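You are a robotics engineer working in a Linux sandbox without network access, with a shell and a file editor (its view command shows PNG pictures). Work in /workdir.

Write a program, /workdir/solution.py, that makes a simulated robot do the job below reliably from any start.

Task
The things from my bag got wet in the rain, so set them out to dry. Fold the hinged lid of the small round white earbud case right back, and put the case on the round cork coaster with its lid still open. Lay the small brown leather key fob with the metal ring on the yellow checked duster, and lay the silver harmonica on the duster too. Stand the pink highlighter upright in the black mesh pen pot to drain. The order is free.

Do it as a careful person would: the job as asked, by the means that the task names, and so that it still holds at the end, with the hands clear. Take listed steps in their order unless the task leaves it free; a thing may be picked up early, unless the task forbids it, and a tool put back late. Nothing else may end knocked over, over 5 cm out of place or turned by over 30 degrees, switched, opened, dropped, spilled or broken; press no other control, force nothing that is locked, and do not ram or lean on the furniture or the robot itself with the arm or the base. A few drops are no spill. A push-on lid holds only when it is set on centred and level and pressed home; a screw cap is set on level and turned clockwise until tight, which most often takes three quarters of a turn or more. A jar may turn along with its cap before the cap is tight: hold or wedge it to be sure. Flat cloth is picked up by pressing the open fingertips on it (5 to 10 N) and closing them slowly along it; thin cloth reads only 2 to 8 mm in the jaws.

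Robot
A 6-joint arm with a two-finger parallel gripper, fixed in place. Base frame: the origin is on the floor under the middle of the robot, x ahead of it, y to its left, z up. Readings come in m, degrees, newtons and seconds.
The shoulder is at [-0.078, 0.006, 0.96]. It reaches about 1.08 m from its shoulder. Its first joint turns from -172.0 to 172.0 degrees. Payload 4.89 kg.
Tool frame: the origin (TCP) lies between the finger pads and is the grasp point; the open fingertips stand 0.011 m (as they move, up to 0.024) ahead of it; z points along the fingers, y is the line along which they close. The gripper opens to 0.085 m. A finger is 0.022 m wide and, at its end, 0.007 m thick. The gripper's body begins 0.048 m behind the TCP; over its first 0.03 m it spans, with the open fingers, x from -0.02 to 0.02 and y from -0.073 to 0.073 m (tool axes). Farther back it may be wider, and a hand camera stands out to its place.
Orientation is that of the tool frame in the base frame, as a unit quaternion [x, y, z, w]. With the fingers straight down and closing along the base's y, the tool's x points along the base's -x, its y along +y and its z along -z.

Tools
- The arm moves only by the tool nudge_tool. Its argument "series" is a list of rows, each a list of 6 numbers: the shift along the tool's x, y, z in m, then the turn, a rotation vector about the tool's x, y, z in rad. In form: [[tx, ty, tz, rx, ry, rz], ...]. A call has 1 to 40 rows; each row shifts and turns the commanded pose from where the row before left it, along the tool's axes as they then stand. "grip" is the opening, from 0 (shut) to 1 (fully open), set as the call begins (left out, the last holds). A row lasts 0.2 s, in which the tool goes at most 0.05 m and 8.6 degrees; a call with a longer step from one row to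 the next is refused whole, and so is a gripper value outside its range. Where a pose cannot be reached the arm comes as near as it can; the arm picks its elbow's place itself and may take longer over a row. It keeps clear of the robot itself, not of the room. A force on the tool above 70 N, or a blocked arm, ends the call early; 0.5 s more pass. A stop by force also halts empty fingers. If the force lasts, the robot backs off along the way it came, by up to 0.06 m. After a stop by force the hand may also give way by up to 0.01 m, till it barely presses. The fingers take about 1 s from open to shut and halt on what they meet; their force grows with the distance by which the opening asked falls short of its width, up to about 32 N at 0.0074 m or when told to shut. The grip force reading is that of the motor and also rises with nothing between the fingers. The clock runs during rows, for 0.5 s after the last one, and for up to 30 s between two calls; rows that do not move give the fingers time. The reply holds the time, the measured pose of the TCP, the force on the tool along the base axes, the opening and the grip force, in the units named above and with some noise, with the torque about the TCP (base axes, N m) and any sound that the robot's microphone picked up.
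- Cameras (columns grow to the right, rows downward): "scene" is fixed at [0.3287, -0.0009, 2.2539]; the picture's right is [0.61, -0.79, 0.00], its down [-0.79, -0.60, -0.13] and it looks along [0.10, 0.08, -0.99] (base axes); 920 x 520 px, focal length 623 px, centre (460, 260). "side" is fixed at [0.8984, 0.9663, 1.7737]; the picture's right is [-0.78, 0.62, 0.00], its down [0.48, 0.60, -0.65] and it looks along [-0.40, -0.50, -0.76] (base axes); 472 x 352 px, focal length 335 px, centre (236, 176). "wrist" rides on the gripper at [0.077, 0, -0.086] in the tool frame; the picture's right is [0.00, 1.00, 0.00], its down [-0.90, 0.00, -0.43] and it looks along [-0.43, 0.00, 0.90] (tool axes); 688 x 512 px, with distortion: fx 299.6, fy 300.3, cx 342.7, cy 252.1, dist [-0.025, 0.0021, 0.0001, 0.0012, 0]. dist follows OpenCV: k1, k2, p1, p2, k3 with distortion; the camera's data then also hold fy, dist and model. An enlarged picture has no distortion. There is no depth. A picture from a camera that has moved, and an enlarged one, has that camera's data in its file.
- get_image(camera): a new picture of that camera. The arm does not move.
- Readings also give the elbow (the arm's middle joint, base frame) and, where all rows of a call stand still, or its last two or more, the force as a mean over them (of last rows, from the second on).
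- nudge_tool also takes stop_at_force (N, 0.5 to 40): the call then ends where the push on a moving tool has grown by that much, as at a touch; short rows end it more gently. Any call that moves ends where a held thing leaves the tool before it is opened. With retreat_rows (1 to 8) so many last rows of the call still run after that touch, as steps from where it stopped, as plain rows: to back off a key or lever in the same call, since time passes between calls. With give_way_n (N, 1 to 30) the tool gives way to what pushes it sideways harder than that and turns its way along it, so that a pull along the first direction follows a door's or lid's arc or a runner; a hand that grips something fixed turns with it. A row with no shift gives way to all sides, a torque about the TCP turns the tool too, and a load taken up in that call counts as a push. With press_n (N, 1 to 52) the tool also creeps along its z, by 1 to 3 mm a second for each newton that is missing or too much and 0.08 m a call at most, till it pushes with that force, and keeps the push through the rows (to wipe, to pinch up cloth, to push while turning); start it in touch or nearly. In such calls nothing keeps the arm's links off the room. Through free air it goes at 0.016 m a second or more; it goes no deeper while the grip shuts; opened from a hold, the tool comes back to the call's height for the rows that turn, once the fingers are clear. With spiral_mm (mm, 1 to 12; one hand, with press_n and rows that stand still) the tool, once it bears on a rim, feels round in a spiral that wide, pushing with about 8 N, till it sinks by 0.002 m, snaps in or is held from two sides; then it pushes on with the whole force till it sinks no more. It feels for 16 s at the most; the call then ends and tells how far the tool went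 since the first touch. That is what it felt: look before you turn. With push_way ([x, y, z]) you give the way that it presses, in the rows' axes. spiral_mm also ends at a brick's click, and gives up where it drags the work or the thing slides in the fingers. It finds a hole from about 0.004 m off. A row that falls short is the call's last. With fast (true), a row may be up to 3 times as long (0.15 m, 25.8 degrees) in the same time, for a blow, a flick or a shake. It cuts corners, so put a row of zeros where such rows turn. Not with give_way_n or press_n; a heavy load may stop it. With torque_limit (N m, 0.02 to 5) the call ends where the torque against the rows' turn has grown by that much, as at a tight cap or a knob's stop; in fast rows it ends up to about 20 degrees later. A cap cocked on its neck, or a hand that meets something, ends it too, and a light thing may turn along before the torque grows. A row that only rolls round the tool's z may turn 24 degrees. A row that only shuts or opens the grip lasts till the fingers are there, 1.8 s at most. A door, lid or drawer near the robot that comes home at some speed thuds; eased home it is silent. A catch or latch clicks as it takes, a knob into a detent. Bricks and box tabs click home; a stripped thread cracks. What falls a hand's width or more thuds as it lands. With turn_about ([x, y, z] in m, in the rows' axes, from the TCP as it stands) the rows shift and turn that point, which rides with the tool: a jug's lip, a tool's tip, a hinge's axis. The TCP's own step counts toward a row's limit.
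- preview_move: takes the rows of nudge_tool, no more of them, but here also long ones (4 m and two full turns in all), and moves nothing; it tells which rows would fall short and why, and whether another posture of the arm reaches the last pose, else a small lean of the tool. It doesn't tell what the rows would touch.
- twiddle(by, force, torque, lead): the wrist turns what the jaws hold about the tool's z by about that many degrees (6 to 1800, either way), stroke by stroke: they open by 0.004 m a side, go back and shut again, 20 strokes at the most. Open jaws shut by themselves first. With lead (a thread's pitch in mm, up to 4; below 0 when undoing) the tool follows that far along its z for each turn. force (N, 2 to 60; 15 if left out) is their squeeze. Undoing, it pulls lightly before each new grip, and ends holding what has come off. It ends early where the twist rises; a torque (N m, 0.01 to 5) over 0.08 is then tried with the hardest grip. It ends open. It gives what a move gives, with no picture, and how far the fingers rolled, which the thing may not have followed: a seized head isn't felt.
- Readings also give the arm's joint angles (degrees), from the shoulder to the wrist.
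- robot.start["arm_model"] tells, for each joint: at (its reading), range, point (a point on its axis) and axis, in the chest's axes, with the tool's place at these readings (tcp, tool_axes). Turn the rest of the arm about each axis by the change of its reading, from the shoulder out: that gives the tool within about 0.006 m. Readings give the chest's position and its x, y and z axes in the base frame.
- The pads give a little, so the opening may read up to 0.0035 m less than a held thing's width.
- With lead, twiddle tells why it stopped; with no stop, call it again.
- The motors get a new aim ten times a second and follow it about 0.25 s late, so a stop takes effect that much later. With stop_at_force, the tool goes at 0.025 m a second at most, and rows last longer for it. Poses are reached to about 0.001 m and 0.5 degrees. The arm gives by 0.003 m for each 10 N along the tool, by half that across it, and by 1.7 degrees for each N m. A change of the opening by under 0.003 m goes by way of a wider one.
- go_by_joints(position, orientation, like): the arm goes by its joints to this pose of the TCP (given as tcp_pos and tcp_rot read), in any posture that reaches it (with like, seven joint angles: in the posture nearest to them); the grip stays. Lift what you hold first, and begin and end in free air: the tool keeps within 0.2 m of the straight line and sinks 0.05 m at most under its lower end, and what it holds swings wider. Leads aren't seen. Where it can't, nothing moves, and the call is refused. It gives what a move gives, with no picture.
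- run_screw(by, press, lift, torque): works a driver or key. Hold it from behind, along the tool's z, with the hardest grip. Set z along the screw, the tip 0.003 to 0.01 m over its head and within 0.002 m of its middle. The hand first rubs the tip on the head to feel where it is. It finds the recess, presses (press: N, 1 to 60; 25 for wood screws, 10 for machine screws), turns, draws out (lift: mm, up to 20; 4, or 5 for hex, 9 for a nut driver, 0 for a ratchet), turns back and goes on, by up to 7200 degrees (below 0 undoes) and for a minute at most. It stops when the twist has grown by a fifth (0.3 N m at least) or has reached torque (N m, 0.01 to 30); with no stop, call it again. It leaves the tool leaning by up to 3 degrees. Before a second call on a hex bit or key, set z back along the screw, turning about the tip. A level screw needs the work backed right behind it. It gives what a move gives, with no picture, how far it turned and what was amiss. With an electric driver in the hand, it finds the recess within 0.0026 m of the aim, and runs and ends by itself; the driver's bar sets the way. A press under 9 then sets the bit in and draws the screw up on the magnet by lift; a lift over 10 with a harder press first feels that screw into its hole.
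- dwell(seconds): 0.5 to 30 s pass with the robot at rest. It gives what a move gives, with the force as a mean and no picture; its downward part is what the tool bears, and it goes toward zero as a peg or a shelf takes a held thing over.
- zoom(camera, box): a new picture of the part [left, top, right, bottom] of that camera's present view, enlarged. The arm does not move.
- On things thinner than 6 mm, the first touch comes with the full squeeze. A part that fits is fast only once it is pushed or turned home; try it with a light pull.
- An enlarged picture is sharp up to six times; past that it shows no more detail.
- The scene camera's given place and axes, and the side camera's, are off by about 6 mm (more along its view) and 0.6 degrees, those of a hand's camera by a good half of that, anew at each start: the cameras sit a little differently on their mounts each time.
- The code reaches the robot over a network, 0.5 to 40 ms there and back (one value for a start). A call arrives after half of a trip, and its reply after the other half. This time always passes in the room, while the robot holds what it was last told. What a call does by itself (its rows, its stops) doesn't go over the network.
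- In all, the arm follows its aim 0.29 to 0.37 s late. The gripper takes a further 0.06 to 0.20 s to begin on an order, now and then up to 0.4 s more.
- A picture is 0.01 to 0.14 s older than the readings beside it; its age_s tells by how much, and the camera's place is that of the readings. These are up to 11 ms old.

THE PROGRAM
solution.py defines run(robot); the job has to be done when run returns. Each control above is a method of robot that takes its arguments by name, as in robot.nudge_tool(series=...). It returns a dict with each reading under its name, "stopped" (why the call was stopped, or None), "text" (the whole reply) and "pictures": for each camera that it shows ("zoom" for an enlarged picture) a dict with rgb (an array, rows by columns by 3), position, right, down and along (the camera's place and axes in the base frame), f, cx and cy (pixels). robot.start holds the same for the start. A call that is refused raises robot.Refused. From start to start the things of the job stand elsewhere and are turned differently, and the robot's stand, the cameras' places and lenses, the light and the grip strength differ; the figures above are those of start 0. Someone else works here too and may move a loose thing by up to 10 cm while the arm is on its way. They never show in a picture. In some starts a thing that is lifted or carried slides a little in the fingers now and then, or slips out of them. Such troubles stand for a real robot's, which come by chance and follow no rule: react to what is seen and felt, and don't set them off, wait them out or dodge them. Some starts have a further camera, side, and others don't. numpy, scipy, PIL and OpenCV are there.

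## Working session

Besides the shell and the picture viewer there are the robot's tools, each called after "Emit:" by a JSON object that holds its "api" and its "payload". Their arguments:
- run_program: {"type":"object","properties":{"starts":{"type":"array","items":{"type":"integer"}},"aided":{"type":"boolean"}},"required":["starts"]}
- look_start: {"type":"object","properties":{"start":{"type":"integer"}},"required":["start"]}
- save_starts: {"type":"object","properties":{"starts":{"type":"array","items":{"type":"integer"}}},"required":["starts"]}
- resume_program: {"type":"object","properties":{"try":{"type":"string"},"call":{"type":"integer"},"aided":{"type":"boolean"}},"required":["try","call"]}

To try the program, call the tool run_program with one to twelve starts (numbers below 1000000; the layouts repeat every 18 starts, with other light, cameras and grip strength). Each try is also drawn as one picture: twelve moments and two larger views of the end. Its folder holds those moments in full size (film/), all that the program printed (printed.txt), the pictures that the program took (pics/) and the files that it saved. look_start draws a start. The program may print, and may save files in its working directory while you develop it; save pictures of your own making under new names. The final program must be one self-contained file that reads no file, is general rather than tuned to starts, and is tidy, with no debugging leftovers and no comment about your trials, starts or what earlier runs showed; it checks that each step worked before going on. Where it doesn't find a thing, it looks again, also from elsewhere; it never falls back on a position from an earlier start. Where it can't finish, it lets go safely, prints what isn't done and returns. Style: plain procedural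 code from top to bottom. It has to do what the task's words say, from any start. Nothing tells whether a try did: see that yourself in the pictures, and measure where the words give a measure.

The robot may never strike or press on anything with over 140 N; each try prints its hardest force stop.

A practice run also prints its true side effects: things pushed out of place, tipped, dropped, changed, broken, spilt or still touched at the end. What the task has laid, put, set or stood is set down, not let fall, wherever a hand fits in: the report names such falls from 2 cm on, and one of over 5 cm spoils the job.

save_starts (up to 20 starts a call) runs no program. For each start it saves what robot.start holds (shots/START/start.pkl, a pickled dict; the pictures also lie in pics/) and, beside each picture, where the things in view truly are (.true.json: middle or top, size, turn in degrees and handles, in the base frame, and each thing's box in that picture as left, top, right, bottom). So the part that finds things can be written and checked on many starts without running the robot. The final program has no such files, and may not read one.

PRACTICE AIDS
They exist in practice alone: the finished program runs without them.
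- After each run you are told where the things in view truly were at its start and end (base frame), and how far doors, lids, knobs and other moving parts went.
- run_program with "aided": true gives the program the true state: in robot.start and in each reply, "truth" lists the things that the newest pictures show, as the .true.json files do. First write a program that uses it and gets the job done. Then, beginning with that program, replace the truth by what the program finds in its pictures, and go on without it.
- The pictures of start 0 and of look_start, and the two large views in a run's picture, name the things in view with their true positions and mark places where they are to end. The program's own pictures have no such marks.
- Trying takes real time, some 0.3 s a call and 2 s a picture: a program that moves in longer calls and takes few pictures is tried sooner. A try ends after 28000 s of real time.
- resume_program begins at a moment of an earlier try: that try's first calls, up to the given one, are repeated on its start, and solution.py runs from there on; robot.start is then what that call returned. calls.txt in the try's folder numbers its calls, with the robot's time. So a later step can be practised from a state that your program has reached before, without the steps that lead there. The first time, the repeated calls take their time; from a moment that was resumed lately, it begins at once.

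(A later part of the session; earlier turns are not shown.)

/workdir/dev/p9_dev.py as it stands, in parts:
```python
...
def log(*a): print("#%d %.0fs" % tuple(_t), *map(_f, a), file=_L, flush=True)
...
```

Emit:
{"api": "run_program", "payload": {"starts": [36,37,38,39,40,41], "aided": true}}

```text
start 36: the program ran to its end; ended at 1230 s after 943 calls; force stops 0; side effects: none; picture: runs/007_start36/film.png
truly, at the start (base frame, m): earbud case lid middle [0.311, 0.912, 0.796], turned to 29.7 degrees (shut 0.0, open 105.0); earbud case middle [0.312, 0.918, 0.767], turned 174.0 degrees; coaster middle [0.347, 0.524, 0.753], turned -7.0 degrees; key fob middle [0.509, 0.813, 0.756], turned 179.0 degrees; duster middle [0.449, 0.275, 0.751], its own corners [[0.338, 0.155, 0.751], [0.553, 0.16, 0.753], [0.551, 0.379, 0.753], [0.336, 0.375, 0.752]], 100% lying open; harmonica middle [0.438, 0.471, 0.76], turned 83.0 degrees; highlighter middle [0.443, 0.632, 0.758], turned 84.0 degrees; pen pot middle [0.563, 0.548, 0.799], turned 53.0 degrees
truly, at the end (base frame, m): earbud case lid middle [0.406, 0.499, 0.762], turned to 104.4 degrees (shut 0.0, open 105.0); earbud case middle [0.369, 0.518, 0.771], turned -115.0 degrees; coaster middle [0.347, 0.524, 0.753], turned -7.0 degrees; key fob middle [0.503, 0.288, 0.754], turned 104.0 degrees; duster middle [0.449, 0.275, 0.751], its own corners [[0.338, 0.155, 0.751], [0.554, 0.16, 0.753], [0.551, 0.38, 0.753], [0.336, 0.375, 0.752]], 100% lying open; harmonica middle [0.411, 0.286, 0.761], turned 75.0 degrees; highlighter middle [0.565, 0.549, 0.815], turned -64.0 degrees; pen pot middle [0.563, 0.548, 0.799], turned 53.0 degrees; surface cleaner bottle trigger middle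 [0.94, -0.089, 0.93], turned to -0.0 degrees (shut 0.0, open 20.0); surface cleaner bottle middle [0.94, -0.12, 0.862], turned -90.0 degrees; desk lamp plug middle [1.068, -0.37, 0.9], turned -90.0 degrees; water jug middle [0.77, -0.08, 0.855], turned 90.0 degrees; paperback middle [0.918, -0.25, 0.761], turned 43.0 degrees; battery charger plug middle [1.068, 0.08, 0.9], turned -90.0 degrees; desk lamp middle [0.92, -0.431, 0.978], turned -150.0 degrees; desk lamp cord middle [1.043, -0.384, 0.789]
truly, parts that move: earbud case lid turns from 0 (shut) to 105 (open) degrees: 29.7 at the start, 28.2 to 104.4 on the way, 104.4 at the end; right arrow key slides from 0 (shut) to 4 (open) mm: -0 at the start, -0 to -0 on the way, -0 at the end; F5 piano key turns from 0 (shut) to 3 (open) degrees: -0 at the start, -0 to -0 on the way, -0 at the end; G5 piano key turns from 0 (shut) to 3 (open) degrees: -0 at the start, -0 to -0 on the way, -0 at the end; A5 piano key turns from 0 (shut) to 3 (open) degrees: -0 at the start, -0 to -0 on the way, -0 at the end; E5 piano key turns from 0 (shut) to 3 (open) degrees: -0 at the start, -0 to -0 on the way, -0 at the end; PgDn key slides from 0 (shut) to 4 (open) mm: -0 at the start, -0 to -0 on the way, -0 at the end; B5 piano key turns from 0 (shut) to 3 (open) degrees: -0 at the start, -0 to -0 on the way, -0 at the end
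earbud case: the hand camera cannot be brought over the place
earbud case: there is no clear way for the arm
earbud case: there is no clear way for the arm
earbud case: there is no clear way for the arm
earbud case: there is no clear way for the arm
Not done: earbud case: there is no clear way for the arm

start 37: the program ran to its end; ended at 384 s after 266 calls; force stops 0; side effects: none; picture: runs/007_start37/film.png
truly, at the start (base frame, m): earbud case lid middle [0.192, 0.65, 0.796], turned to 29.7 degrees (shut 0.0, open 105.0); earbud case middle [0.197, 0.653, 0.767], turned 123.0 degrees; coaster middle [0.397, 0.353, 0.753], turned 73.0 degrees; key fob middle [0.496, 0.847, 0.756], turned -72.0 degrees; duster middle [0.449, 0.175, 0.751], its own corners [[0.338, 0.055, 0.751], [0.553, 0.06, 0.753], [0.551, 0.279, 0.753], [0.336, 0.275, 0.752]], 100% lying open; harmonica middle [0.652, 0.465, 0.76], turned 112.0 degrees; highlighter middle [0.394, 0.569, 0.758], turned -172.0 degrees; pen pot middle [0.543, 0.462, 0.799], turned 176.0 degrees; microphone fader middle [0.628, 0.338, 0.802], slid to 0.0 (shut 0.0, open 0.06); keyboard fader middle [0.628, 0.294, 0.802], slid to 0.0 (shut 0.0, open 0.06); computer fader middle [0.628, 0.25, 0.802], slid to 0.0 (shut 0.0, open 0.06); main fader middle [0.628, 0.188, 0.802], slid to 0.0 (shut 0.0, open 0.06); microphone gain knob middle [0.742, 0.338, 0.803], turned to -135.0 degrees (shut -135.0, open 135.0); keyboard gain knob middle [0.742, 0.294, 0.803], turned to -135.0 degrees (shut -135.0, open 135.0); computer gain knob middle [0.742, 0.25, 0.803], turned to -135.0 degrees (shut -135.0, open 135.0); mixer middle [0.72, 0.26, 0.772], turned -90.0 degrees
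truly, at the end (base frame, m): earbud case lid middle [0.192, 0.65, 0.796], turned to 29.7 degrees (shut 0.0, open 105.0); earbud case middle [0.197, 0.653, 0.767], turned 123.0 degrees; coaster middle [0.397, 0.353, 0.753], turned 73.0 degrees; key fob middle [0.496, 0.847, 0.756], turned -72.0 degrees; duster middle [0.449, 0.175, 0.751], its own corners [[0.338, 0.055, 0.751], [0.553, 0.06, 0.753], [0.551, 0.279, 0.753], [0.336, 0.275, 0.752]], 100% lying open; harmonica middle [0.652, 0.465, 0.76], turned 112.0 degrees; highlighter middle [0.394, 0.569, 0.758], turned -172.0 degrees; pen pot middle [0.543, 0.462, 0.799], turned 176.0 degrees
truly, parts that move: earbud case lid turns from 0 (shut) to 105 (open) degrees: 29.7 at the start, 29.7 to 29.7 on the way, 29.7 at the end; microphone fader slides from 0 (shut) to 60 (open) mm: 0 at the start, 0 to 0 on the way, 0 at the end; keyboard fader slides from 0 (shut) to 60 (open) mm: 0 at the start, 0 to 0 on the way, 0 at the end; computer fader slides from 0 (shut) to 60 (open) mm: 0 at the start, 0 to 0 on the way, 0 at the end; main fader slides from 0 (shut) to 60 (open) mm: 0 at the start, 0 to 0 on the way, 0 at the end; microphone gain knob turns from -135 (shut) to 135 (open) degrees: -135 at the start, -135 to -135 on the way, -135 at the end; keyboard gain knob turns from -135 (shut) to 135 (open) degrees: -135 at the start, -135 to -135 on the way, -135 at the end; computer gain knob turns from -135 (shut) to 135 (open) degrees: -135 at the start, -135 to -135 on the way, -135 at the end
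harmonica: there is no room to grip the harmonica
harmonica: there is no clear way for the arm
harmonica: there is no clear way for the arm
harmonica: there is no clear way for the arm
harmonica: there is no clear way for the arm
key fob: there is no clear way for the arm
key fob: there is no clear way for the arm
key fob: there is no clear way for the arm
key fob: there is no clear way for the arm
key fob: there is no clear way for the arm
highlighter: there is no clear way for the arm
highlighter: there is no clear way for the arm
highlighter: there is no clear way for the arm
highlighter: there is no clear way for the arm
highlighter: there is no clear way for the arm
earbud case: there is no clear way for the arm
earbud case: there is no clear way for the arm
earbud case: there is no clear way for the arm
earbud case: there is no clear way for the arm
earbud case: there is no clear way for the arm
harmonica: there is no clear way for the arm
harmonica: there is no clear way for the arm
harmonica: there is no clear way for the arm
harmonica: there is no clear way for the arm
harmonica: there is no clear way for the arm
key fob: there is no clear way for the arm
key fob: there is no clear way for the arm
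key fob: there is no clear way for the arm
key fob: there is no clear way for the arm
key fob: there is no clear way for the arm
highlighter: there is no clear way for the arm
highlighter: there is no clear way for the arm
highlighter: there is no clear way for the arm
highlighter: there is no clear way for the arm
highlighter: there is no clear way for the arm
earbud case: there is no clear way for the arm
earbud case: there is no clear way for the arm
earbud case: there is no clear way for the arm
earbud case: there is no clear way for the arm
earbud case: there is no clear way for the arm
Not done: harmonica: there is no clear way for the arm
Not done: key fob: there is no clear way for the arm
Not done: highlighter: there is no clear way for the arm
Not done: earbud case: there is no clear way for the arm

start 38: the program ran to its end; ended at 1866 s after 1507 calls; force stops 0; side effects: none; picture: runs/007_start38/film.png
truly, at the start (base frame, m): earbud case lid middle [0.34, 0.746, 0.796], turned to 29.7 degrees (shut 0.0, open 105.0); earbud case middle [0.336, 0.75, 0.767], turned -138.0 degrees; coaster middle [0.434, 0.468, 0.753], turned -151.0 degrees; key fob middle [0.411, 0.76, 0.756], turned 44.0 degrees; duster middle [0.499, 0.275, 0.751], its own corners [[0.388, 0.155, 0.751], [0.603, 0.16, 0.753], [0.601, 0.379, 0.753], [0.386, 0.375, 0.752]], 100% lying open; harmonica middle [0.705, 0.589, 0.76], turned 134.0 degrees; highlighter middle [0.508, 0.601, 0.758], turned 13.0 degrees; pen pot middle [0.572, 0.477, 0.799], turned -88.0 degrees
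truly, at the end (base frame, m): earbud case lid middle [0.435, 0.438, 0.799], turned to 105.0 degrees (shut 0.0, open 105.0); earbud case middle [0.436, 0.469, 0.77], turned 177.0 degrees; coaster middle [0.434, 0.468, 0.753], turned -151.0 degrees; key fob middle [0.53, 0.23, 0.754], turned 34.0 degrees; duster middle [0.499, 0.275, 0.751], its own corners [[0.388, 0.155, 0.751], [0.603, 0.16, 0.753], [0.601, 0.379, 0.753], [0.386, 0.375, 0.752]], 100% lying open; harmonica middle [0.498, 0.315, 0.761], turned -180.0 degrees; highlighter middle [0.575, 0.478, 0.815], turned 20.0 degrees; pen pot middle [0.572, 0.477, 0.799], turned -88.0 degrees; D sharp 5 piano key middle [-0.009, 0.925, 0.809], turned to -0.0 degrees (shut 0.0, open 3.0); F sharp 5 piano key middle [0.032, 0.926, 0.809], turned to -0.0 degrees (shut 0.0, open 3.0); E5 piano key middle [0.004, 0.898, 0.804], turned to -0.0 degrees (shut 0.0, open 3.0); F5 piano key middle [0.022, 0.897, 0.804], turned to -0.0 degrees (shut 0.0, open 3.0); C sharp 5 piano key middle [-0.038, 0.924, 0.809], turned to -0.0 degrees (shut 0.0, open 3.0); D5 piano key middle [-0.022, 0.899, 0.804], turned to -0.0 degrees (shut 0.0, open 3.0); G sharp 5 piano key middle [0.059, 0.927, 0.809], turned to -0.0 degrees (shut 0.0, open 3.0); G5 piano key middle [0.047, 0.899, 0.805], turned to -0.0 degrees (shut 0.0, open 3.0)
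truly, parts that move: earbud case lid turns from 0 (shut) to 105 (open) degrees: 29.7 at the start, 28.8 to 105 on the way, 105 at the end; right arrow key slides from 0 (shut) to 4 (open) mm: -0 at the start, -0 to -0 on the way, -0 at the end; down arrow key slides from 0 (shut) to 4 (open) mm: -0 at the start, -0 to -0 on the way, -0 at the end; PgDn key slides from 0 (shut) to 4 (open) mm: -0 at the start, -0 to -0 on the way, -0 at the end; up arrow key slides from 0 (shut) to 4 (open) mm: -0 at the start, -0 to -0 on the way, -0 at the end; PgUp key slides from 0 (shut) to 4 (open) mm: -0 at the start, -0 to -0 on the way, -0 at the end; left arrow key slides from 0 (shut) to 4 (open) mm: -0 at the start, -0 to -0 on the way, -0 at the end; End key slides from 0 (shut) to 4 (open) mm: -0 at the start, -0 to -0 on the way, -0 at the end
key fob: the fingers did not close on the key fob
highlighter: the highlighter slipped out
Not done: highlighter: the highlighter was not found
Not done: earbud case: the earbud case was not found

start 39: the program ran to its end; ended at 1336 s after 1063 calls; force stops 0; side effects: none; picture: runs/007_start39/film.png
truly, at the start (base frame, m): earbud case lid middle [0.201, 0.732, 0.796], turned to 29.7 degrees (shut 0.0, open 105.0); earbud case middle [0.197, 0.737, 0.767], turned -143.0 degrees; coaster middle [0.48, 0.508, 0.753], turned -91.0 degrees; key fob middle [0.343, 0.94, 0.756], turned 90.0 degrees; duster middle [0.499, 0.275, 0.751], its own corners [[0.388, 0.155, 0.751], [0.603, 0.16, 0.753], [0.601, 0.379, 0.753], [0.386, 0.375, 0.752]], 100% lying open; harmonica middle [0.767, 0.532, 0.76], turned -80.0 degrees; highlighter middle [0.49, 0.583, 0.758], turned 179.0 degrees; pen pot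 middle [0.623, 0.655, 0.799], turned 146.0 degrees; crumpled paper middle [0.656, 0.037, 0.769], turned 0.0 degrees; aa battery middle [0.652, 0.2, 0.757], turned 70.0 degrees; main fader middle [0.678, 0.288, 0.802], slid to 0.0 (shut 0.0, open 0.06); tumbler middle [0.68, -0.04, 0.796], turned 0.0 degrees; aa battery middle [0.683, 0.188, 0.757], turned 95.0 degrees; battery charger middle [0.72, 0.1, 0.763], turned -90.0 degrees; computer fader middle [0.678, 0.35, 0.802], slid to 0.0 (shut 0.0, open 0.06); water jug middle [0.82, -0.08, 0.855], turned 90.0 degrees
truly, at the end (base frame, m): earbud case lid middle [0.471, 0.438, 0.762], turned to 104.9 degrees (shut 0.0, open 105.0); earbud case middle [0.474, 0.48, 0.771], turned 174.0 degrees; coaster middle [0.48, 0.508, 0.753], turned -91.0 degrees; key fob middle [0.451, 0.3, 0.754], turned -121.0 degrees; duster middle [0.499, 0.275, 0.751], its own corners [[0.388, 0.155, 0.751], [0.603, 0.159, 0.753], [0.601, 0.379, 0.753], [0.386, 0.375, 0.752]], 100% lying open; harmonica middle [0.539, 0.276, 0.761], turned -90.0 degrees; highlighter middle [0.621, 0.654, 0.815], turned -39.0 degrees; pen pot middle [0.623, 0.655, 0.799], turned 146.0 degrees; webcam middle [-0.242, 1.15, 1.194], turned 1.0 degrees; D sharp 5 piano key middle [-0.009, 0.925, 0.809], turned to -0.0 degrees (shut 0.0, open 3.0); C sharp 5 piano key middle [-0.038, 0.924, 0.809], turned to -0.0 degrees (shut 0.0, open 3.0); F sharp 5 piano key middle [0.032, 0.926, 0.809], turned to -0.0 degrees (shut 0.0, open 3.0); D5 piano key middle [-0.022, 0.899, 0.804], turned to -0.0 degrees (shut 0.0, open 3.0); E5 piano key middle [0.004, 0.898, 0.804], turned to -0.0 degrees (shut 0.0, open 3.0); A sharp 4 piano key middle [-0.078, 0.923, 0.809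], turned to -0.0 degrees (shut 0.0, open 3.0); G sharp 5 piano key middle [0.059, 0.927, 0.809], turned to -0.0 degrees (shut 0.0, open 3.0)
truly, parts that move: earbud case lid turns from 0 (shut) to 105 (open) degrees: 29.7 at the start, 28.2 to 105 on the way, 104.9 at the end; main fader slides from 0 (shut) to 60 (open) mm: 0 at the start, 0 to 0 on the way, 0 at the end; computer fader slides from 0 (shut) to 60 (open) mm: 0 at the start, 0 to 0 on the way, 0 at the end; right arrow key slides from 0 (shut) to 4 (open) mm: -0 at the start, -0 to -0 on the way, -0 at the end; E5 piano key turns from 0 (shut) to 3 (open) degrees: -0 at the start, -0 to -0 on the way, -0 at the end; F5 piano key turns from 0 (shut) to 3 (open) degrees: -0 at the start, -0 to -0 on the way, -0 at the end; D5 piano key turns from 0 (shut) to 3 (open) degrees: -0 at the start, -0 to -0 on the way, -0 at the end; C5 piano key turns from 0 (shut) to 3 (open) degrees: -0 at the start, -0 to -0 on the way, -0 at the end
highlighter: the fingers did not close on the highlighter
earbud case: the hand camera cannot be brought over the place
earbud case: there is no clear way for the arm
earbud case: there is no clear way for the arm
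earbud case: there is no clear way for the arm
earbud case: there is no clear way for the arm
Not done: earbud case: there is no clear way for the arm

start 40: the program ran to its end; ended at 1548 s after 1216 calls; force stops 0; side effects: none; picture: runs/007_start40/film.png
truly, at the start (base frame, m): earbud case lid middle [0.148, 0.791, 0.796], turned to 29.7 degrees (shut 0.0, open 105.0); earbud case middle [0.154, 0.789, 0.767], turned 74.0 degrees; coaster middle [0.351, 0.476, 0.753], turned 159.0 degrees; key fob middle [0.315, 0.77, 0.756], turned -139.0 degrees; duster middle [0.449, 0.275, 0.751], its own corners [[0.338, 0.155, 0.751], [0.553, 0.16, 0.753], [0.551, 0.379, 0.753], [0.336, 0.375, 0.752]], 100% lying open; harmonica middle [0.56, 0.631, 0.76], turned 10.0 degrees; highlighter middle [0.441, 0.635, 0.758], turned -101.0 degrees; pen pot middle [0.68, 0.583, 0.799], turned 65.0 degrees
truly, at the end (base frame, m): earbud case lid middle [0.341, 0.539, 0.762], turned to 104.9 degrees (shut 0.0, open 105.0); earbud case middle [0.345, 0.497, 0.771], turned 7.0 degrees; coaster middle [0.351, 0.476, 0.753], turned 159.0 degrees; key fob middle [0.45, 0.246, 0.754], turned 180.0 degrees; duster middle [0.449, 0.275, 0.751], its own corners [[0.338, 0.155, 0.751], [0.553, 0.16, 0.753], [0.551, 0.379, 0.753], [0.336, 0.375, 0.752]], 100% lying open; harmonica middle [0.447, 0.315, 0.761], turned 0.0 degrees; highlighter middle [0.678, 0.584, 0.815], turned -39.0 degrees; pen pot middle [0.679, 0.583, 0.799], turned 65.0 degrees; D sharp 5 piano key middle [-0.059, 0.925, 0.809], turned to -0.0 degrees (shut 0.0, open 3.0); F sharp 5 piano key middle [-0.018, 0.926, 0.809], turned to -0.0 degrees (shut 0.0, open 3.0); E5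 piano key middle [-0.046, 0.898, 0.804], turned to -0.0 degrees (shut 0.0, open 3.0); F5 piano key middle [-0.028, 0.897, 0.804], turned to -0.0 degrees (shut 0.0, open 3.0); C sharp 5 piano key middle [-0.088, 0.924, 0.809], turned to -0.0 degrees (shut 0.0, open 3.0); G sharp 5 piano key middle [0.009, 0.927, 0.809], turned to -0.0 degrees (shut 0.0, open 3.0); D5 piano key middle [-0.072, 0.899, 0.804], turned to -0.0 degrees (shut 0.0, open 3.0); G5 piano key middle [-0.003, 0.899, 0.805], turned to -0.0 degrees (shut 0.0, open 3.0)
truly, parts that move: earbud case lid turns from 0 (shut) to 105 (open) degrees: 29.7 at the start, 29 to 104.9 on the way, 104.9 at the end; right arrow key slides from 0 (shut) to 4 (open) mm: -0 at the start, -0 to -0 on the way, -0 at the end; A5 piano key turns from 0 (shut) to 3 (open) degrees: -0 at the start, -0 to -0 on the way, -0 at the end; G5 piano key turns from 0 (shut) to 3 (open) degrees: -0 at the start, -0 to -0 on the way, -0 at the end; B5 piano key turns from 0 (shut) to 3 (open) degrees: -0 at the start, -0 to -0 on the way, -0 at the end; F5 piano key turns from 0 (shut) to 3 (open) degrees: -0 at the start, -0 to -0 on the way, -0 at the end; E5 piano key turns from 0 (shut) to 3 (open) degrees: -0 at the start, -0 to -0 on the way, -0 at the end; PgDn key slides from 0 (shut) to 4 (open) mm: -0 at the start, -0 to -0 on the way, -0 at the end
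earbud case: the hand camera cannot be brought over the place
Not done: earbud case: the earbud case was not found

start 41: the program ran to its end; ended at 994 s after 725 calls; force stops 0; side effects: none; picture: runs/007_start41/film.png
truly, at the start (base frame, m): earbud case lid middle [0.256, 0.778, 0.796], turned to 29.7 degrees (shut 0.0, open 105.0); earbud case middle [0.252, 0.783, 0.767], turned -141.0 degrees; coaster middle [0.407, 0.521, 0.753], turned 0.0 degrees; key fob middle [0.174, 0.75, 0.756], turned -178.0 degrees; duster middle [0.449, 0.275, 0.751], its own corners [[0.338, 0.155, 0.751], [0.553, 0.16, 0.753], [0.551, 0.379, 0.753], [0.336, 0.375, 0.752]], 100% lying open; harmonica middle [0.655, 0.537, 0.76], turned 112.0 degrees; highlighter middle [0.483, 0.642, 0.758], turned -164.0 degrees; pen pot middle [0.513, 0.506, 0.799], turned -178.0 degrees
truly, at the end (base frame, m): earbud case lid middle [0.4, 0.524, 0.799], turned to 29.5 degrees (shut 0.0, open 105.0); earbud case middle [0.405, 0.521, 0.77], turned 59.0 degrees; coaster middle [0.407, 0.521, 0.753], turned 0.0 degrees; key fob middle [0.487, 0.312, 0.754], turned 135.0 degrees; duster middle [0.449, 0.275, 0.751], its own corners [[0.338, 0.155, 0.751], [0.554, 0.16, 0.753], [0.551, 0.379, 0.753], [0.337, 0.376, 0.752]], 100% lying open; harmonica middle [0.655, 0.537, 0.76], turned 112.0 degrees; highlighter middle [0.513, 0.506, 0.815], turned 42.0 degrees; pen pot middle [0.513, 0.505, 0.799], turned -177.0 degrees; A5 piano key middle [0.022, 0.9, 0.805], turned to -0.0 degrees (shut 0.0, open 3.0); B5 piano key middle [0.048, 0.9, 0.805], turned to -0.0 degrees (shut 0.0, open 3.0); G5 piano key middle [-0.003, 0.899, 0.805], turned to -0.0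 degrees (shut 0.0, open 3.0); A sharp 5 piano key middle [0.036, 0.928, 0.809], turned to -0.0 degrees (shut 0.0, open 3.0); G sharp 5 piano key middle [0.009, 0.927, 0.809], turned to -0.0 degrees (shut 0.0, open 3.0); F5 piano key middle [-0.028, 0.897, 0.804], turned to -0.0 degrees (shut 0.0, open 3.0); C6 piano key middle [0.068, 0.909, 0.805], turned to -0.0 degrees (shut 0.0, open 3.0); F sharp 5 piano key middle [-0.018, 0.926, 0.809], turned to -0.0 degrees (shut 0.0, open 3.0)
truly, parts that move: earbud case lid turns from 0 (shut) to 105 (open) degrees: 29.7 at the start, 29.5 to 29.7 on the way, 29.5 at the end; right arrow key slides from 0 (shut) to 4 (open) mm: -0 at the start, -0 to -0 on the way, -0 at the end; F5 piano key turns from 0 (shut) to 3 (open) degrees: -0 at the start, -0 to -0 on the way, -0 at the end; G5 piano key turns from 0 (shut) to 3 (open) degrees: -0 at the start, -0 to -0 on the way, -0 at the end; A5 piano key turns from 0 (shut) to 3 (open) degrees: -0 at the start, -0 to -0 on the way, -0 at the end; E5 piano key turns from 0 (shut) to 3 (open) degrees: -0 at the start, -0 to -0 on the way, -0 at the end; PgDn key slides from 0 (shut) to 4 (open) mm: -0 at the start, -0 to -0 on the way, -0 at the end; B5 piano key turns from 0 (shut) to 3 (open) degrees: -0 at the start, -0 to -0 on the way, -0 at the end
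harmonica: there is no room to grip the harmonica
harmonica: there is no room to grip the harmonica
harmonica: there is no room to grip the harmonica
harmonica: there is no room to grip the harmonica
harmonica: there is no room to grip the harmonica
earbud case: there is no room to fold the lid back
earbud case: there is no room to fold the lid back
earbud case: there is no room to fold the lid back
earbud case: there is no room to fold the lid back
harmonica: there is no room to grip the harmonica
harmonica: there is no room to grip the harmonica
harmonica: there is no clear way for the arm
harmonica: there is no clear way for the arm
harmonica: there is no clear way for the arm
key fob: there is no clear way for the arm
key fob: there is no clear way for the arm
key fob: there is no clear way for the arm
key fob: there is no clear way for the arm
key fob: there is no clear way for the arm
highlighter: there is no clear way for the arm
highlighter: there is no clear way for the arm
highlighter: there is no clear way for the arm
highlighter: there is no clear way for the arm
highlighter: there is no clear way for the arm
earbud case: there is no clear way for the arm
earbud case: there is no clear way for the arm
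earbud case: there is no clear way for the arm
earbud case: there is no clear way for the arm
earbud case: there is no clear way for the arm
Not done: harmonica: there is no clear way for the arm
Not done: highlighter: there is no clear way for the arm
Not done: earbud case: there is no clear way for the arm
Not done: key fob: there is no clear way for the arm
```

```bash
cd /workdir/runs; for s in 36 37 38 39 40 41; do grep -E "mount|desk " 007_start$s/log.txt | cut -c1-100| tr '\n' ' '; grep cpu 007_start$s/log.txt | cut -c1-30; done; grep -n "grasp earbud" -A22 007_start40/log.txt | cut -c1-230 | head -26
```

```text
#93 89s mount [3.3,-0.1,2.0,-4.8,1.3,0.8] 22807 0.3212 #93 89s desk 0.75 [0.2,0.3,5.3] #943 1230s cpu 410.4 undone {'
#93 93s mount [0.6,-0.5,2.0,-0.3,-8.4,1.3] 24223 0.2324 #93 93s desk 0.75 [0.2,0.3,5.3] #266 384s cpu 144.1 undone {'h
#93 89s mount [-0.7,-2.2,1.4,1.4,-2.7,-5.0] 22707 0.3768 #93 89s desk 0.75 [0.2,0.3,5.4] #981 1244s MOVED desk lamp [0.97, -0.431, 0.978] -150 [0.976, -0.439, 0.986] -151 3 last seen 972 tc #1454 1814s MOVED desk lamp [0.976, -0.439, 0.986] -151 [0.973, -0.43, 0.978] -151 0 last seen 984 t #1466 1824s MOVED desk lamp [0.973, -0.43, 0.978] -151 [0.985, -0.442, 0.982] -152 1 last seen 1457  #1466 1824s MOVED desk lamp cord [1.095, -0.384, 0.79] None [1.099, -0.39, 0.789] None None last see #1507 1866s cpu 609.7 undone {
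#93 90s mount [3.3,2.2,-3.1,-3.4,1.2,6.4] 21508 0.4511 #93 90s desk 0.75 [0.2,0.3,5.4] #1063 1336s cpu 460 undone {'e
#94 92s mount [-0.5,0.7,1.9,-3.0,3.4,0.2] 19866 0.3414 #94 92s desk 0.75 [0.1,0.3,5.3] #1216 1548s cpu 530 undone {'e
#94 94s mount [1.7,5.9,-1.2,-3.1,-1.9,1.0] 22351 0.4525 #94 94s desk 0.75 [0.1,0.3,5.4] #725 994s cpu 296.1 undone {'h
84:#300 413s grasp earbud case 1.647 [0.1536,0.789,0.7826] z [-0.0,-0.0,-1.0] x [0.9537,-0.3007,0.0] y [-0.3007,-0.9537,0.0] [73.5,53.2,0.0,65.8,119.0,90.0,-89.0] 0.01535
85-#303 430s fit earbud case [0.1531,0.7891,0.7517] -15.88 lean 0 lid 30.52 score 0.775 colour 0.1736 ERR [-0.9,0.1,-1.8] 0.1 tilt 0 lid 29.6
86-#305 434s fit earbud case [0.1525,0.7893,0.7517] -16.22 lean 0 lid 30.78 score 0.7236 colour 0.04449 ERR [-1.5,0.3,-1.8] -0.2 tilt 0 lid 29.6
87-#305 434s preclose True
88-#307 437s width 0.0373
89-#308 437s inhand gripped 0.0373 ERR [-1.5,0.2,-1.8] 0.3 tilt 0 lid 29.6
90-#310 438s inhand lifted 0.0373 ERR [-0.8,0.4,-1.2] 0.3 tilt 0 lid 29.6
91-#310 438s place earbud case 1.649 [0.3505,0.4751,0.7869] z [0.0,-0.0011,-1.0] x [0.0,-1.0,0.0011] [44.7,27.7,0.0,114.0,141.6,90.0,-45.3]
92-#313 448s inhand arrived 0.0373 ERR [0.2,1.3,-1.2] -0.0 tilt 0 lid 29.5
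93-#314 448s fit coaster [0.3503,0.476,0.75] -0.2556 lean 0 lid 0 score 0.7667 colour 0.6611 ERR [-0.7,-0.0,0.0] -0.0 tilt 0
94-#315 451s short stopped in row 10: the force on the tool changed by as much as was asked; the commanded pose now lies on the row's line, as far along as the tool got True 0.01058 0.189 [0.0, 0.7, 1.9] []
95-#315 451s down True -0.001458 0.0373
96-#316 451s inhand down 0.0373 ERR [-0.4,1.6,-1.9] -0.0 tilt 0 lid 29.5
97-#317 451s fit coaster [0.3505,0.476,0.75] -4.525 lean 0 lid 0 score 0.7552 colour 0.5456 ERR [-0.5,0.0,0.0] -0.0 tilt 0
98-#317 451s prerelease True
99-#333 465s fit earbud case [0.35,0.474,0.7564] -90.53 lean 0 lid 30.19 score 0.7984 colour 0.3924 ERR [-1.0,-0.0,-0.1] -0.5 tilt 0 lid 29.5
100-#333 465s swing 0.8579 0
101-#336 474s fit earbud case [0.35,0.474,0.7564] -90.1 lean 0 lid 30.08 score 0.723 colour 0.2048 ERR [-1.0,0.0,-0.1] -0.1 tilt 0 lid 29.5
102-#339 480s lid width 0.0382
103-#341 486s MOVED earbud case [0.35, 0.473, 0.77] 0 [0.345, 0.497, 0.771] 7 57 last seen 340 tcp [0.3497,0.5176,0.811]
104-#356 500s fit earbud case [0.3436,0.4995,0.7562] -108.7 lean 0 lid 0 score 0.3331 colour 0.3003 ERR [-1.4,2.5,-1.3] -25.7 tilt 57 lid 104.9
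105-#356 500s spot earbud case [0.3371,0.5278,0.792] 0.2084
106-#356 500s spot earbud case [0.0555,1.0366,0.792] 0.1479
```

View /workdir/runs/007_start40/film.png

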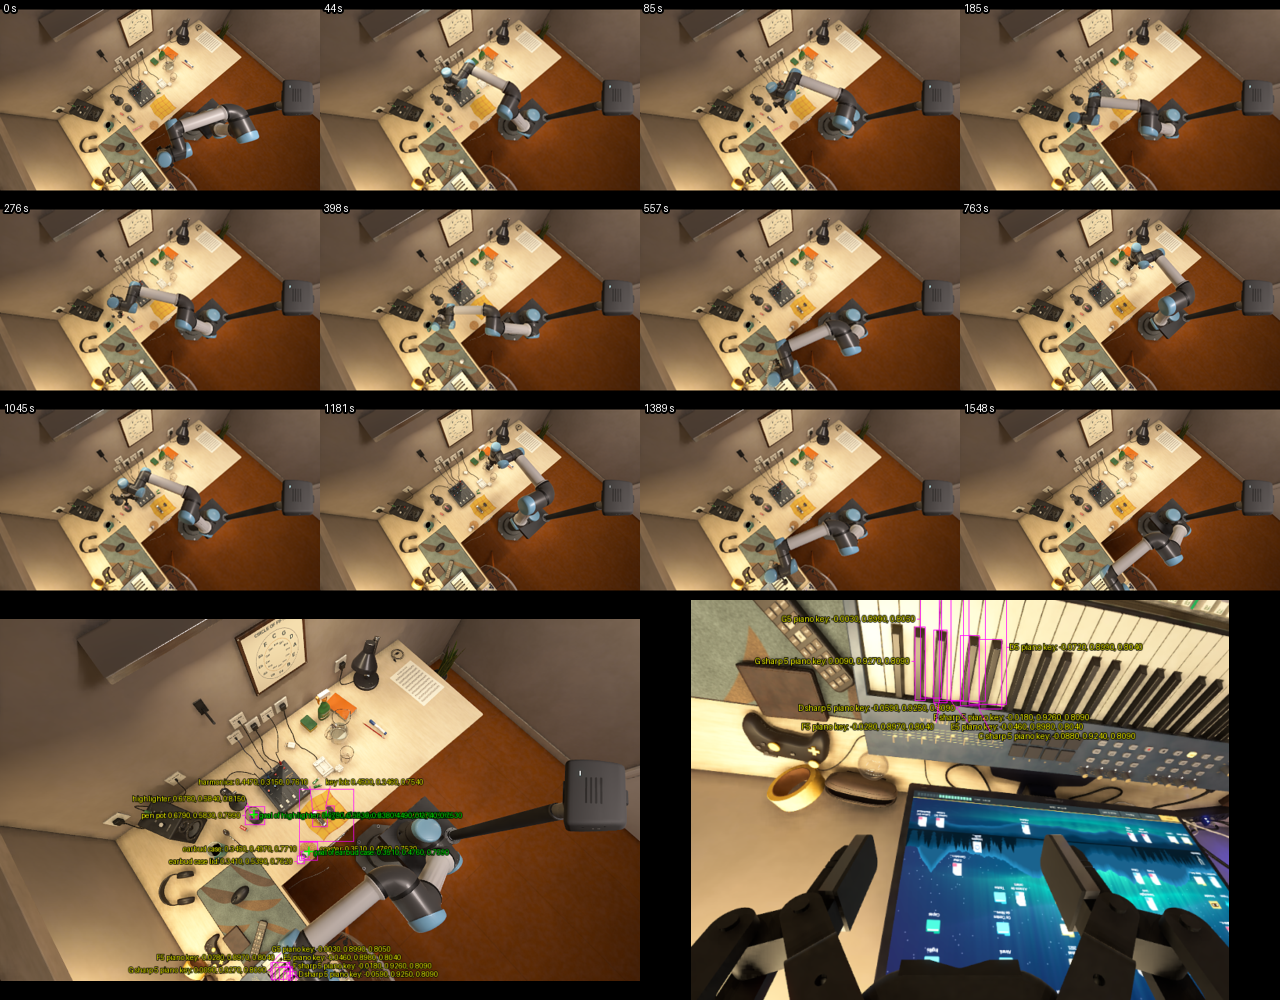

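```bash
cd /workdir/runs; grep -n "grasp highl" -A22 007_start38/log.txt | cut -c1-190 | head -20; grep "lid 105" 007_start38/log.txt | head -2| cut -c1-190;  grep -h "MOVED" 007_start3[89]/log.txt | head -30 | grep -v lamp| cut -c1-170; grep -h -E "pink|touch|preclose F|prerelease F" 007_start*/log.txt | cut -d' ' -f3- | tr '\n' ';'; cd ../dev; python3 - <<'EOF'
import cv2,numpy as np
from common import *
a=[cv2.imread(f'/workdir/runs/007_start{s}/map.png')[40:520,100:600] for s in (37,41)]
cv2.imwrite('/workdir/view/a.png',np.hstack(a))
EOF
```

```text
95:#459 586s grasp highlighter 1.64 [0.5495,0.6099,0.7776] z [-0.5591,-0.1281,-0.8192] x [-0.7985,-0.183,0.5736] y [-0.2234,0.9747,0.0] [37.1,75.0,0.0,20.8,63.3,76.4,20.2] 0.02838
96-#462 597s fit highlighter [0.5089,0.6008,0.7588] 12.84 lean 0 lid 0 score 0.7164 colour 0.5307 ERR [0.9,-0.2,0.8] -0.2 tilt 0
97-#463 602s short stopped in row 20: the force on the tool changed by as much as was asked; the commanded pose now lies on the row's line, as far along as the tool got True 0.004473 0.1973 
98-#463 602s touch True -0.001572 3.45e-05
99-#465 603s fit highlighter [0.509,0.601,0.7588] 12.87 lean 0 lid 0 score 0.7143 colour 0.4364 ERR [1.0,-0.0,0.8] -0.1 tilt 0
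100-#465 603s preclose True
101-#467 606s width 0.0167
102-#468 606s inhand gripped 0.0167 ERR [0.9,0.3,-0.2] -0.0 tilt 0
103-#470 607s inhand lifted 0.0167 ERR [0.9,0.4,0.6] -0.0 tilt 0
104-#470 607s place highlighter 0.738 [0.5543,0.4717,0.8582] z [0.7923,0.2123,-0.572] x [-0.5525,-0.148,-0.8203] [39.3,41.8,0.0,114.7,209.1,109.7,14.5]
105-#473 613s inhand arrived 0.0167 ERR [-0.1,-0.2,1.2] 7.8 tilt 90
106-#474 613s fit pen pot [0.5739,0.4779,0.7504] -0.3255 lean 0 lid 0 score 0.7257 colour 0.2393 ERR [1.9,0.9,0.4] 0.0 tilt 0
107-#475 618s short stopped in row 20: the held thing left the tool; the commanded pose is now the measured one True 0.06407 0.3013 [0.1, 0.6, 0.5] []
108-#475 618s down True 0.05212 0
109-#475 618s TROUBLE highlighter the highlighter slipped out
110-#490 632s fit pen pot [0.5715,0.4765,0.7509] 1.268 lean 0 lid 0 score 0.6917 colour 0.4998 ERR [-0.5,-0.5,0.9] 0.0 tilt 0
111-#502 642s pink 39 0
112-#514 652s fit highlighter [0.6049,0.4558,0.7584] 24.71 lean 0 lid 0 score 0.2109 colour 0.02362 ERR [29.9,-22.2,-56.6] 4.7 tilt 90
113-#514 652s spot highlighter [0.5097,0.6,0.76] 0.21
114-#514 652s spot highlighter [0.5609,0.6112,0.76] 0.07146
#742 935s fit earbud case [0.4375,0.4685,0.7565] -157 lean 8.538e-07 lid 0 score 0.6108 colour 0.05656 ERR [1.5,-0.5,-0.0] 116.0 tilt 0 lid 105.0
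#754 951s fit earbud case [0.6541,0.1817,0.75] -169.4 lean 8.538e-07 lid 80.5 score 0.3511 colour 0.02937 ERR [218.1,-287.3,-6.5] 103.6 tilt 0 lid 105.0
#247 338s MOVED key fob [0.411, 0.76, 0.756] 44 [0.467, 0.802, 0.756] 57 1 last seen 246 tcp [0.4049,0.7683,0.8436]
#257 378s MOVED highlighter [0.49, 0.583, 0.758] 179 [0.498, 0.676, 0.758] 164 162 last seen 256 tcp [0.4374,0.5843,0.8473]
#387 558s MOVED earbud case [0.479, 0.506, 0.771] 174 [0.474, 0.48, 0.771] 174 57 last seen 386 tcp [0.4757,0.4642,0.8146]
touch True -0.002044 4.444e-05;touch True -0.001419 -6.447e-05;pink 238 0;pink 241 0;touch True 0.002711 4.074e-05;preclose False;touch True 0.001145 -4.409e-06;touch True -0.001572 3.45e-05;pink 39 0;pink 32 0;touch True -0.001704 2.987e-05;touch True -0.001983 9.498e-06;preclose False;pink 0 0;touch True -0.001385 2.987e-05;prerelease False;pink 339 0;pink 330 0;touch True 0.00238 -2.631e-05;touch True -0.001562 9.158e-05;prerelease False;pink 413 0;pink 413 0;touch True 0.001979 -5.427e-06;touch True -0.001572 -1.789e-05;prerelease False;pink 16 0;
```

View /workdir/view/a.png

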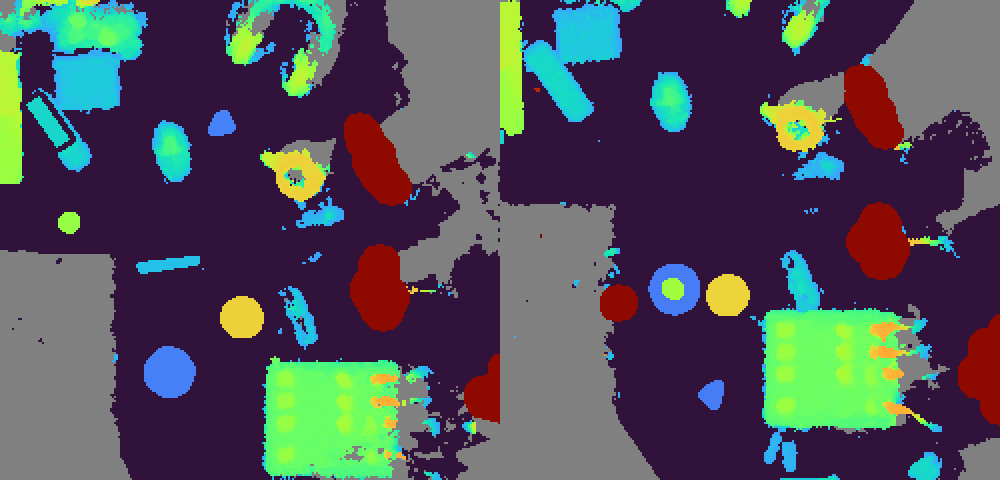

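```bash
cd /workdir/dev; cat > stats.py <<'EOF'
import re,glob,sys,numpy as np,collections
R=collections.defaultdict(list)
for pat in sys.argv[1:]:
  for f in glob.glob(f'/workdir/runs/{pat}*/log.txt'):
    last=0
    for l in open(f):
        m=re.match(r'#(\d+) \S+ fit (\D+) \[.*score (\S+) colour (\S+) ERR \[(\S+)\] (\S+)',l)
        c=int(l.split()[0][1:]) if l[0]=='#' else last
        if m:
            e=np.array(eval(m[5])); ok=np.linalg.norm(e)<8
            R[m[2],'scan' if c-last>=10 else 'near',ok].append((float(m[3]),float(m[4]),f.split('start')[1].split('/')[0]+'#'+m[1],e))
        last=c
for k in sorted(R):
    v=sorted(R[k],key=lambda r:r[0]); s=[r[0] for r in v]; c=[r[1] for r in v]
    print(k,len(v),'score %.2f %.2f %.2f'%(min(s),np.median(s),max(s)),'col %.2f %.2f %.2f'%(min(c),np.median(c),max(c)),[(round(r[0],2),round(r[1],2),r[2]) for r in (v[:2] if k[2] else v[-3:])], np.abs([r[3] for r in v]).max(0) if k[2] else '')
EOF
python3 stats.py 007 | sed 's/np.//g'; python3 - <<'EOF'
import cv2,numpy as np
a=[cv2.imread(f'/workdir/runs/007_start{s}/fits.jpg') for s in (41,)]
cv2.imwrite('/workdir/view/a.jpg',cv2.resize(a[0][:960],None,fx=.8,fy=.8,interpolation=cv2.INTER_AREA))
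EOF
```

```text
('coaster', 'near', True_) 10 score 0.71 0.74 0.77 col 0.38 0.57 0.79 [(0.71, 0.79, '36#313'), (0.71, 0.6, '41#544')] [1.  0.9 0.9]
('coaster', 'scan', True_) 14 score 0.57 0.70 0.71 col 0.43 0.68 0.89 [(0.57, 0.65, '40#681'), (0.57, 0.65, '40#936')] [1.2 3.5 0.9]
('earbud case', 'near', False_) 3 score 0.21 0.21 0.22 col 0.00 0.00 0.01 [(0.21, 0.01, '38#1456'), (0.21, 0.0, '38#1468'), (0.22, 0.0, '38#983')] 
('earbud case', 'near', True_) 14 score 0.71 0.77 0.84 col 0.01 0.14 0.43 [(0.71, 0.22, '36#335'), (0.72, 0.21, '39#349')] [1.8 1.9 2.6]
('earbud case', 'scan', False_) 113 score 0.17 0.32 0.44 col 0.00 0.41 0.88 [(0.44, 0.87, '40#1020'), (0.44, 0.87, '36#611'), (0.44, 0.86, '40#765')] 
('earbud case', 'scan', True_) 32 score 0.33 0.50 0.81 col 0.06 0.27 0.72 [(0.33, 0.3, '40#948'), (0.33, 0.3, '40#356')] [4.4 5.7 2.6]
('harmonica', 'near', True_) 8 score 0.70 0.76 0.80 col 0.61 0.66 0.82 [(0.7, 0.82, '36#201'), (0.7, 0.7, '36#203')] [2.1 2.8 0.7]
('harmonica', 'scan', False_) 13 score 0.30 0.58 0.61 col 0.31 0.72 0.90 [(0.6, 0.73, '41#268'), (0.6, 0.71, '41#245'), (0.61, 0.73, '41#222')] 
('harmonica', 'scan', True_) 12 score 0.62 0.72 0.76 col 0.64 0.70 0.82 [(0.62, 0.67, '39#186'), (0.68, 0.74, '36#656')] [1.8 1.3 0.8]
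('highlighter', 'near', False_) 1 score 0.08 0.08 0.08 col 0.01 0.01 0.01 [(0.08, 0.01, '39#259')] 
('highlighter', 'near', True_) 11 score 0.67 0.71 0.74 col 0.44 0.57 0.70 [(0.67, 0.67, '40#269'), (0.7, 0.55, '39#315')] [1.  1.4 1.3]
('highlighter', 'scan', False_) 17 score 0.06 0.20 0.24 col 0.01 0.01 0.06 [(0.23, 0.02, '41#530'), (0.24, 0.01, '41#382'), (0.24, 0.01, '41#502')] 
('highlighter', 'scan', True_) 7 score 0.68 0.70 0.71 col 0.55 0.68 0.74 [(0.68, 0.74, '36#129'), (0.68, 0.71, '40#130')] [1.  1.4 1.3]
('key fob', 'near', False_) 1 score 0.18 0.18 0.18 col 0.25 0.25 0.25 [(0.18, 0.25, '38#249')] 
('key fob', 'near', True_) 11 score 0.61 0.65 0.68 col 0.49 0.72 0.80 [(0.61, 0.71, '36#237'), (0.64, 0.8, '40#238')] [1.8 2.  3.1]
('key fob', 'scan', False_) 8 score 0.19 0.29 0.35 col 0.17 0.33 0.69 [(0.34, 0.68, '38#117'), (0.35, 0.69, '38#323'), (0.35, 0.68, '38#287')] 
('key fob', 'scan', True_) 16 score 0.64 0.67 0.70 col 0.56 0.60 0.76 [(0.64, 0.76, '36#117'), (0.65, 0.7, '37#117')] [1.5 1.7 3.1]
('pen pot', 'near', True_) 9 score 0.30 0.62 0.74 col 0.15 0.46 0.57 [(0.3, 0.33, '41#354'), (0.41, 0.46, '39#330')] [4.3 5.8 0.8]
('pen pot', 'scan', False_) 5 score 0.61 0.62 0.63 col 0.28 0.30 0.32 [(0.62, 0.29, '40#142'), (0.62, 0.32, '36#141'), (0.63, 0.28, '39#141')] 
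('pen pot', 'scan', True_) 12 score 0.67 0.70 0.72 col 0.42 0.56 0.77 [(0.67, 0.42, '39#763'), (0.68, 0.52, '39#276')] [2.3 1.6 0.9]
```

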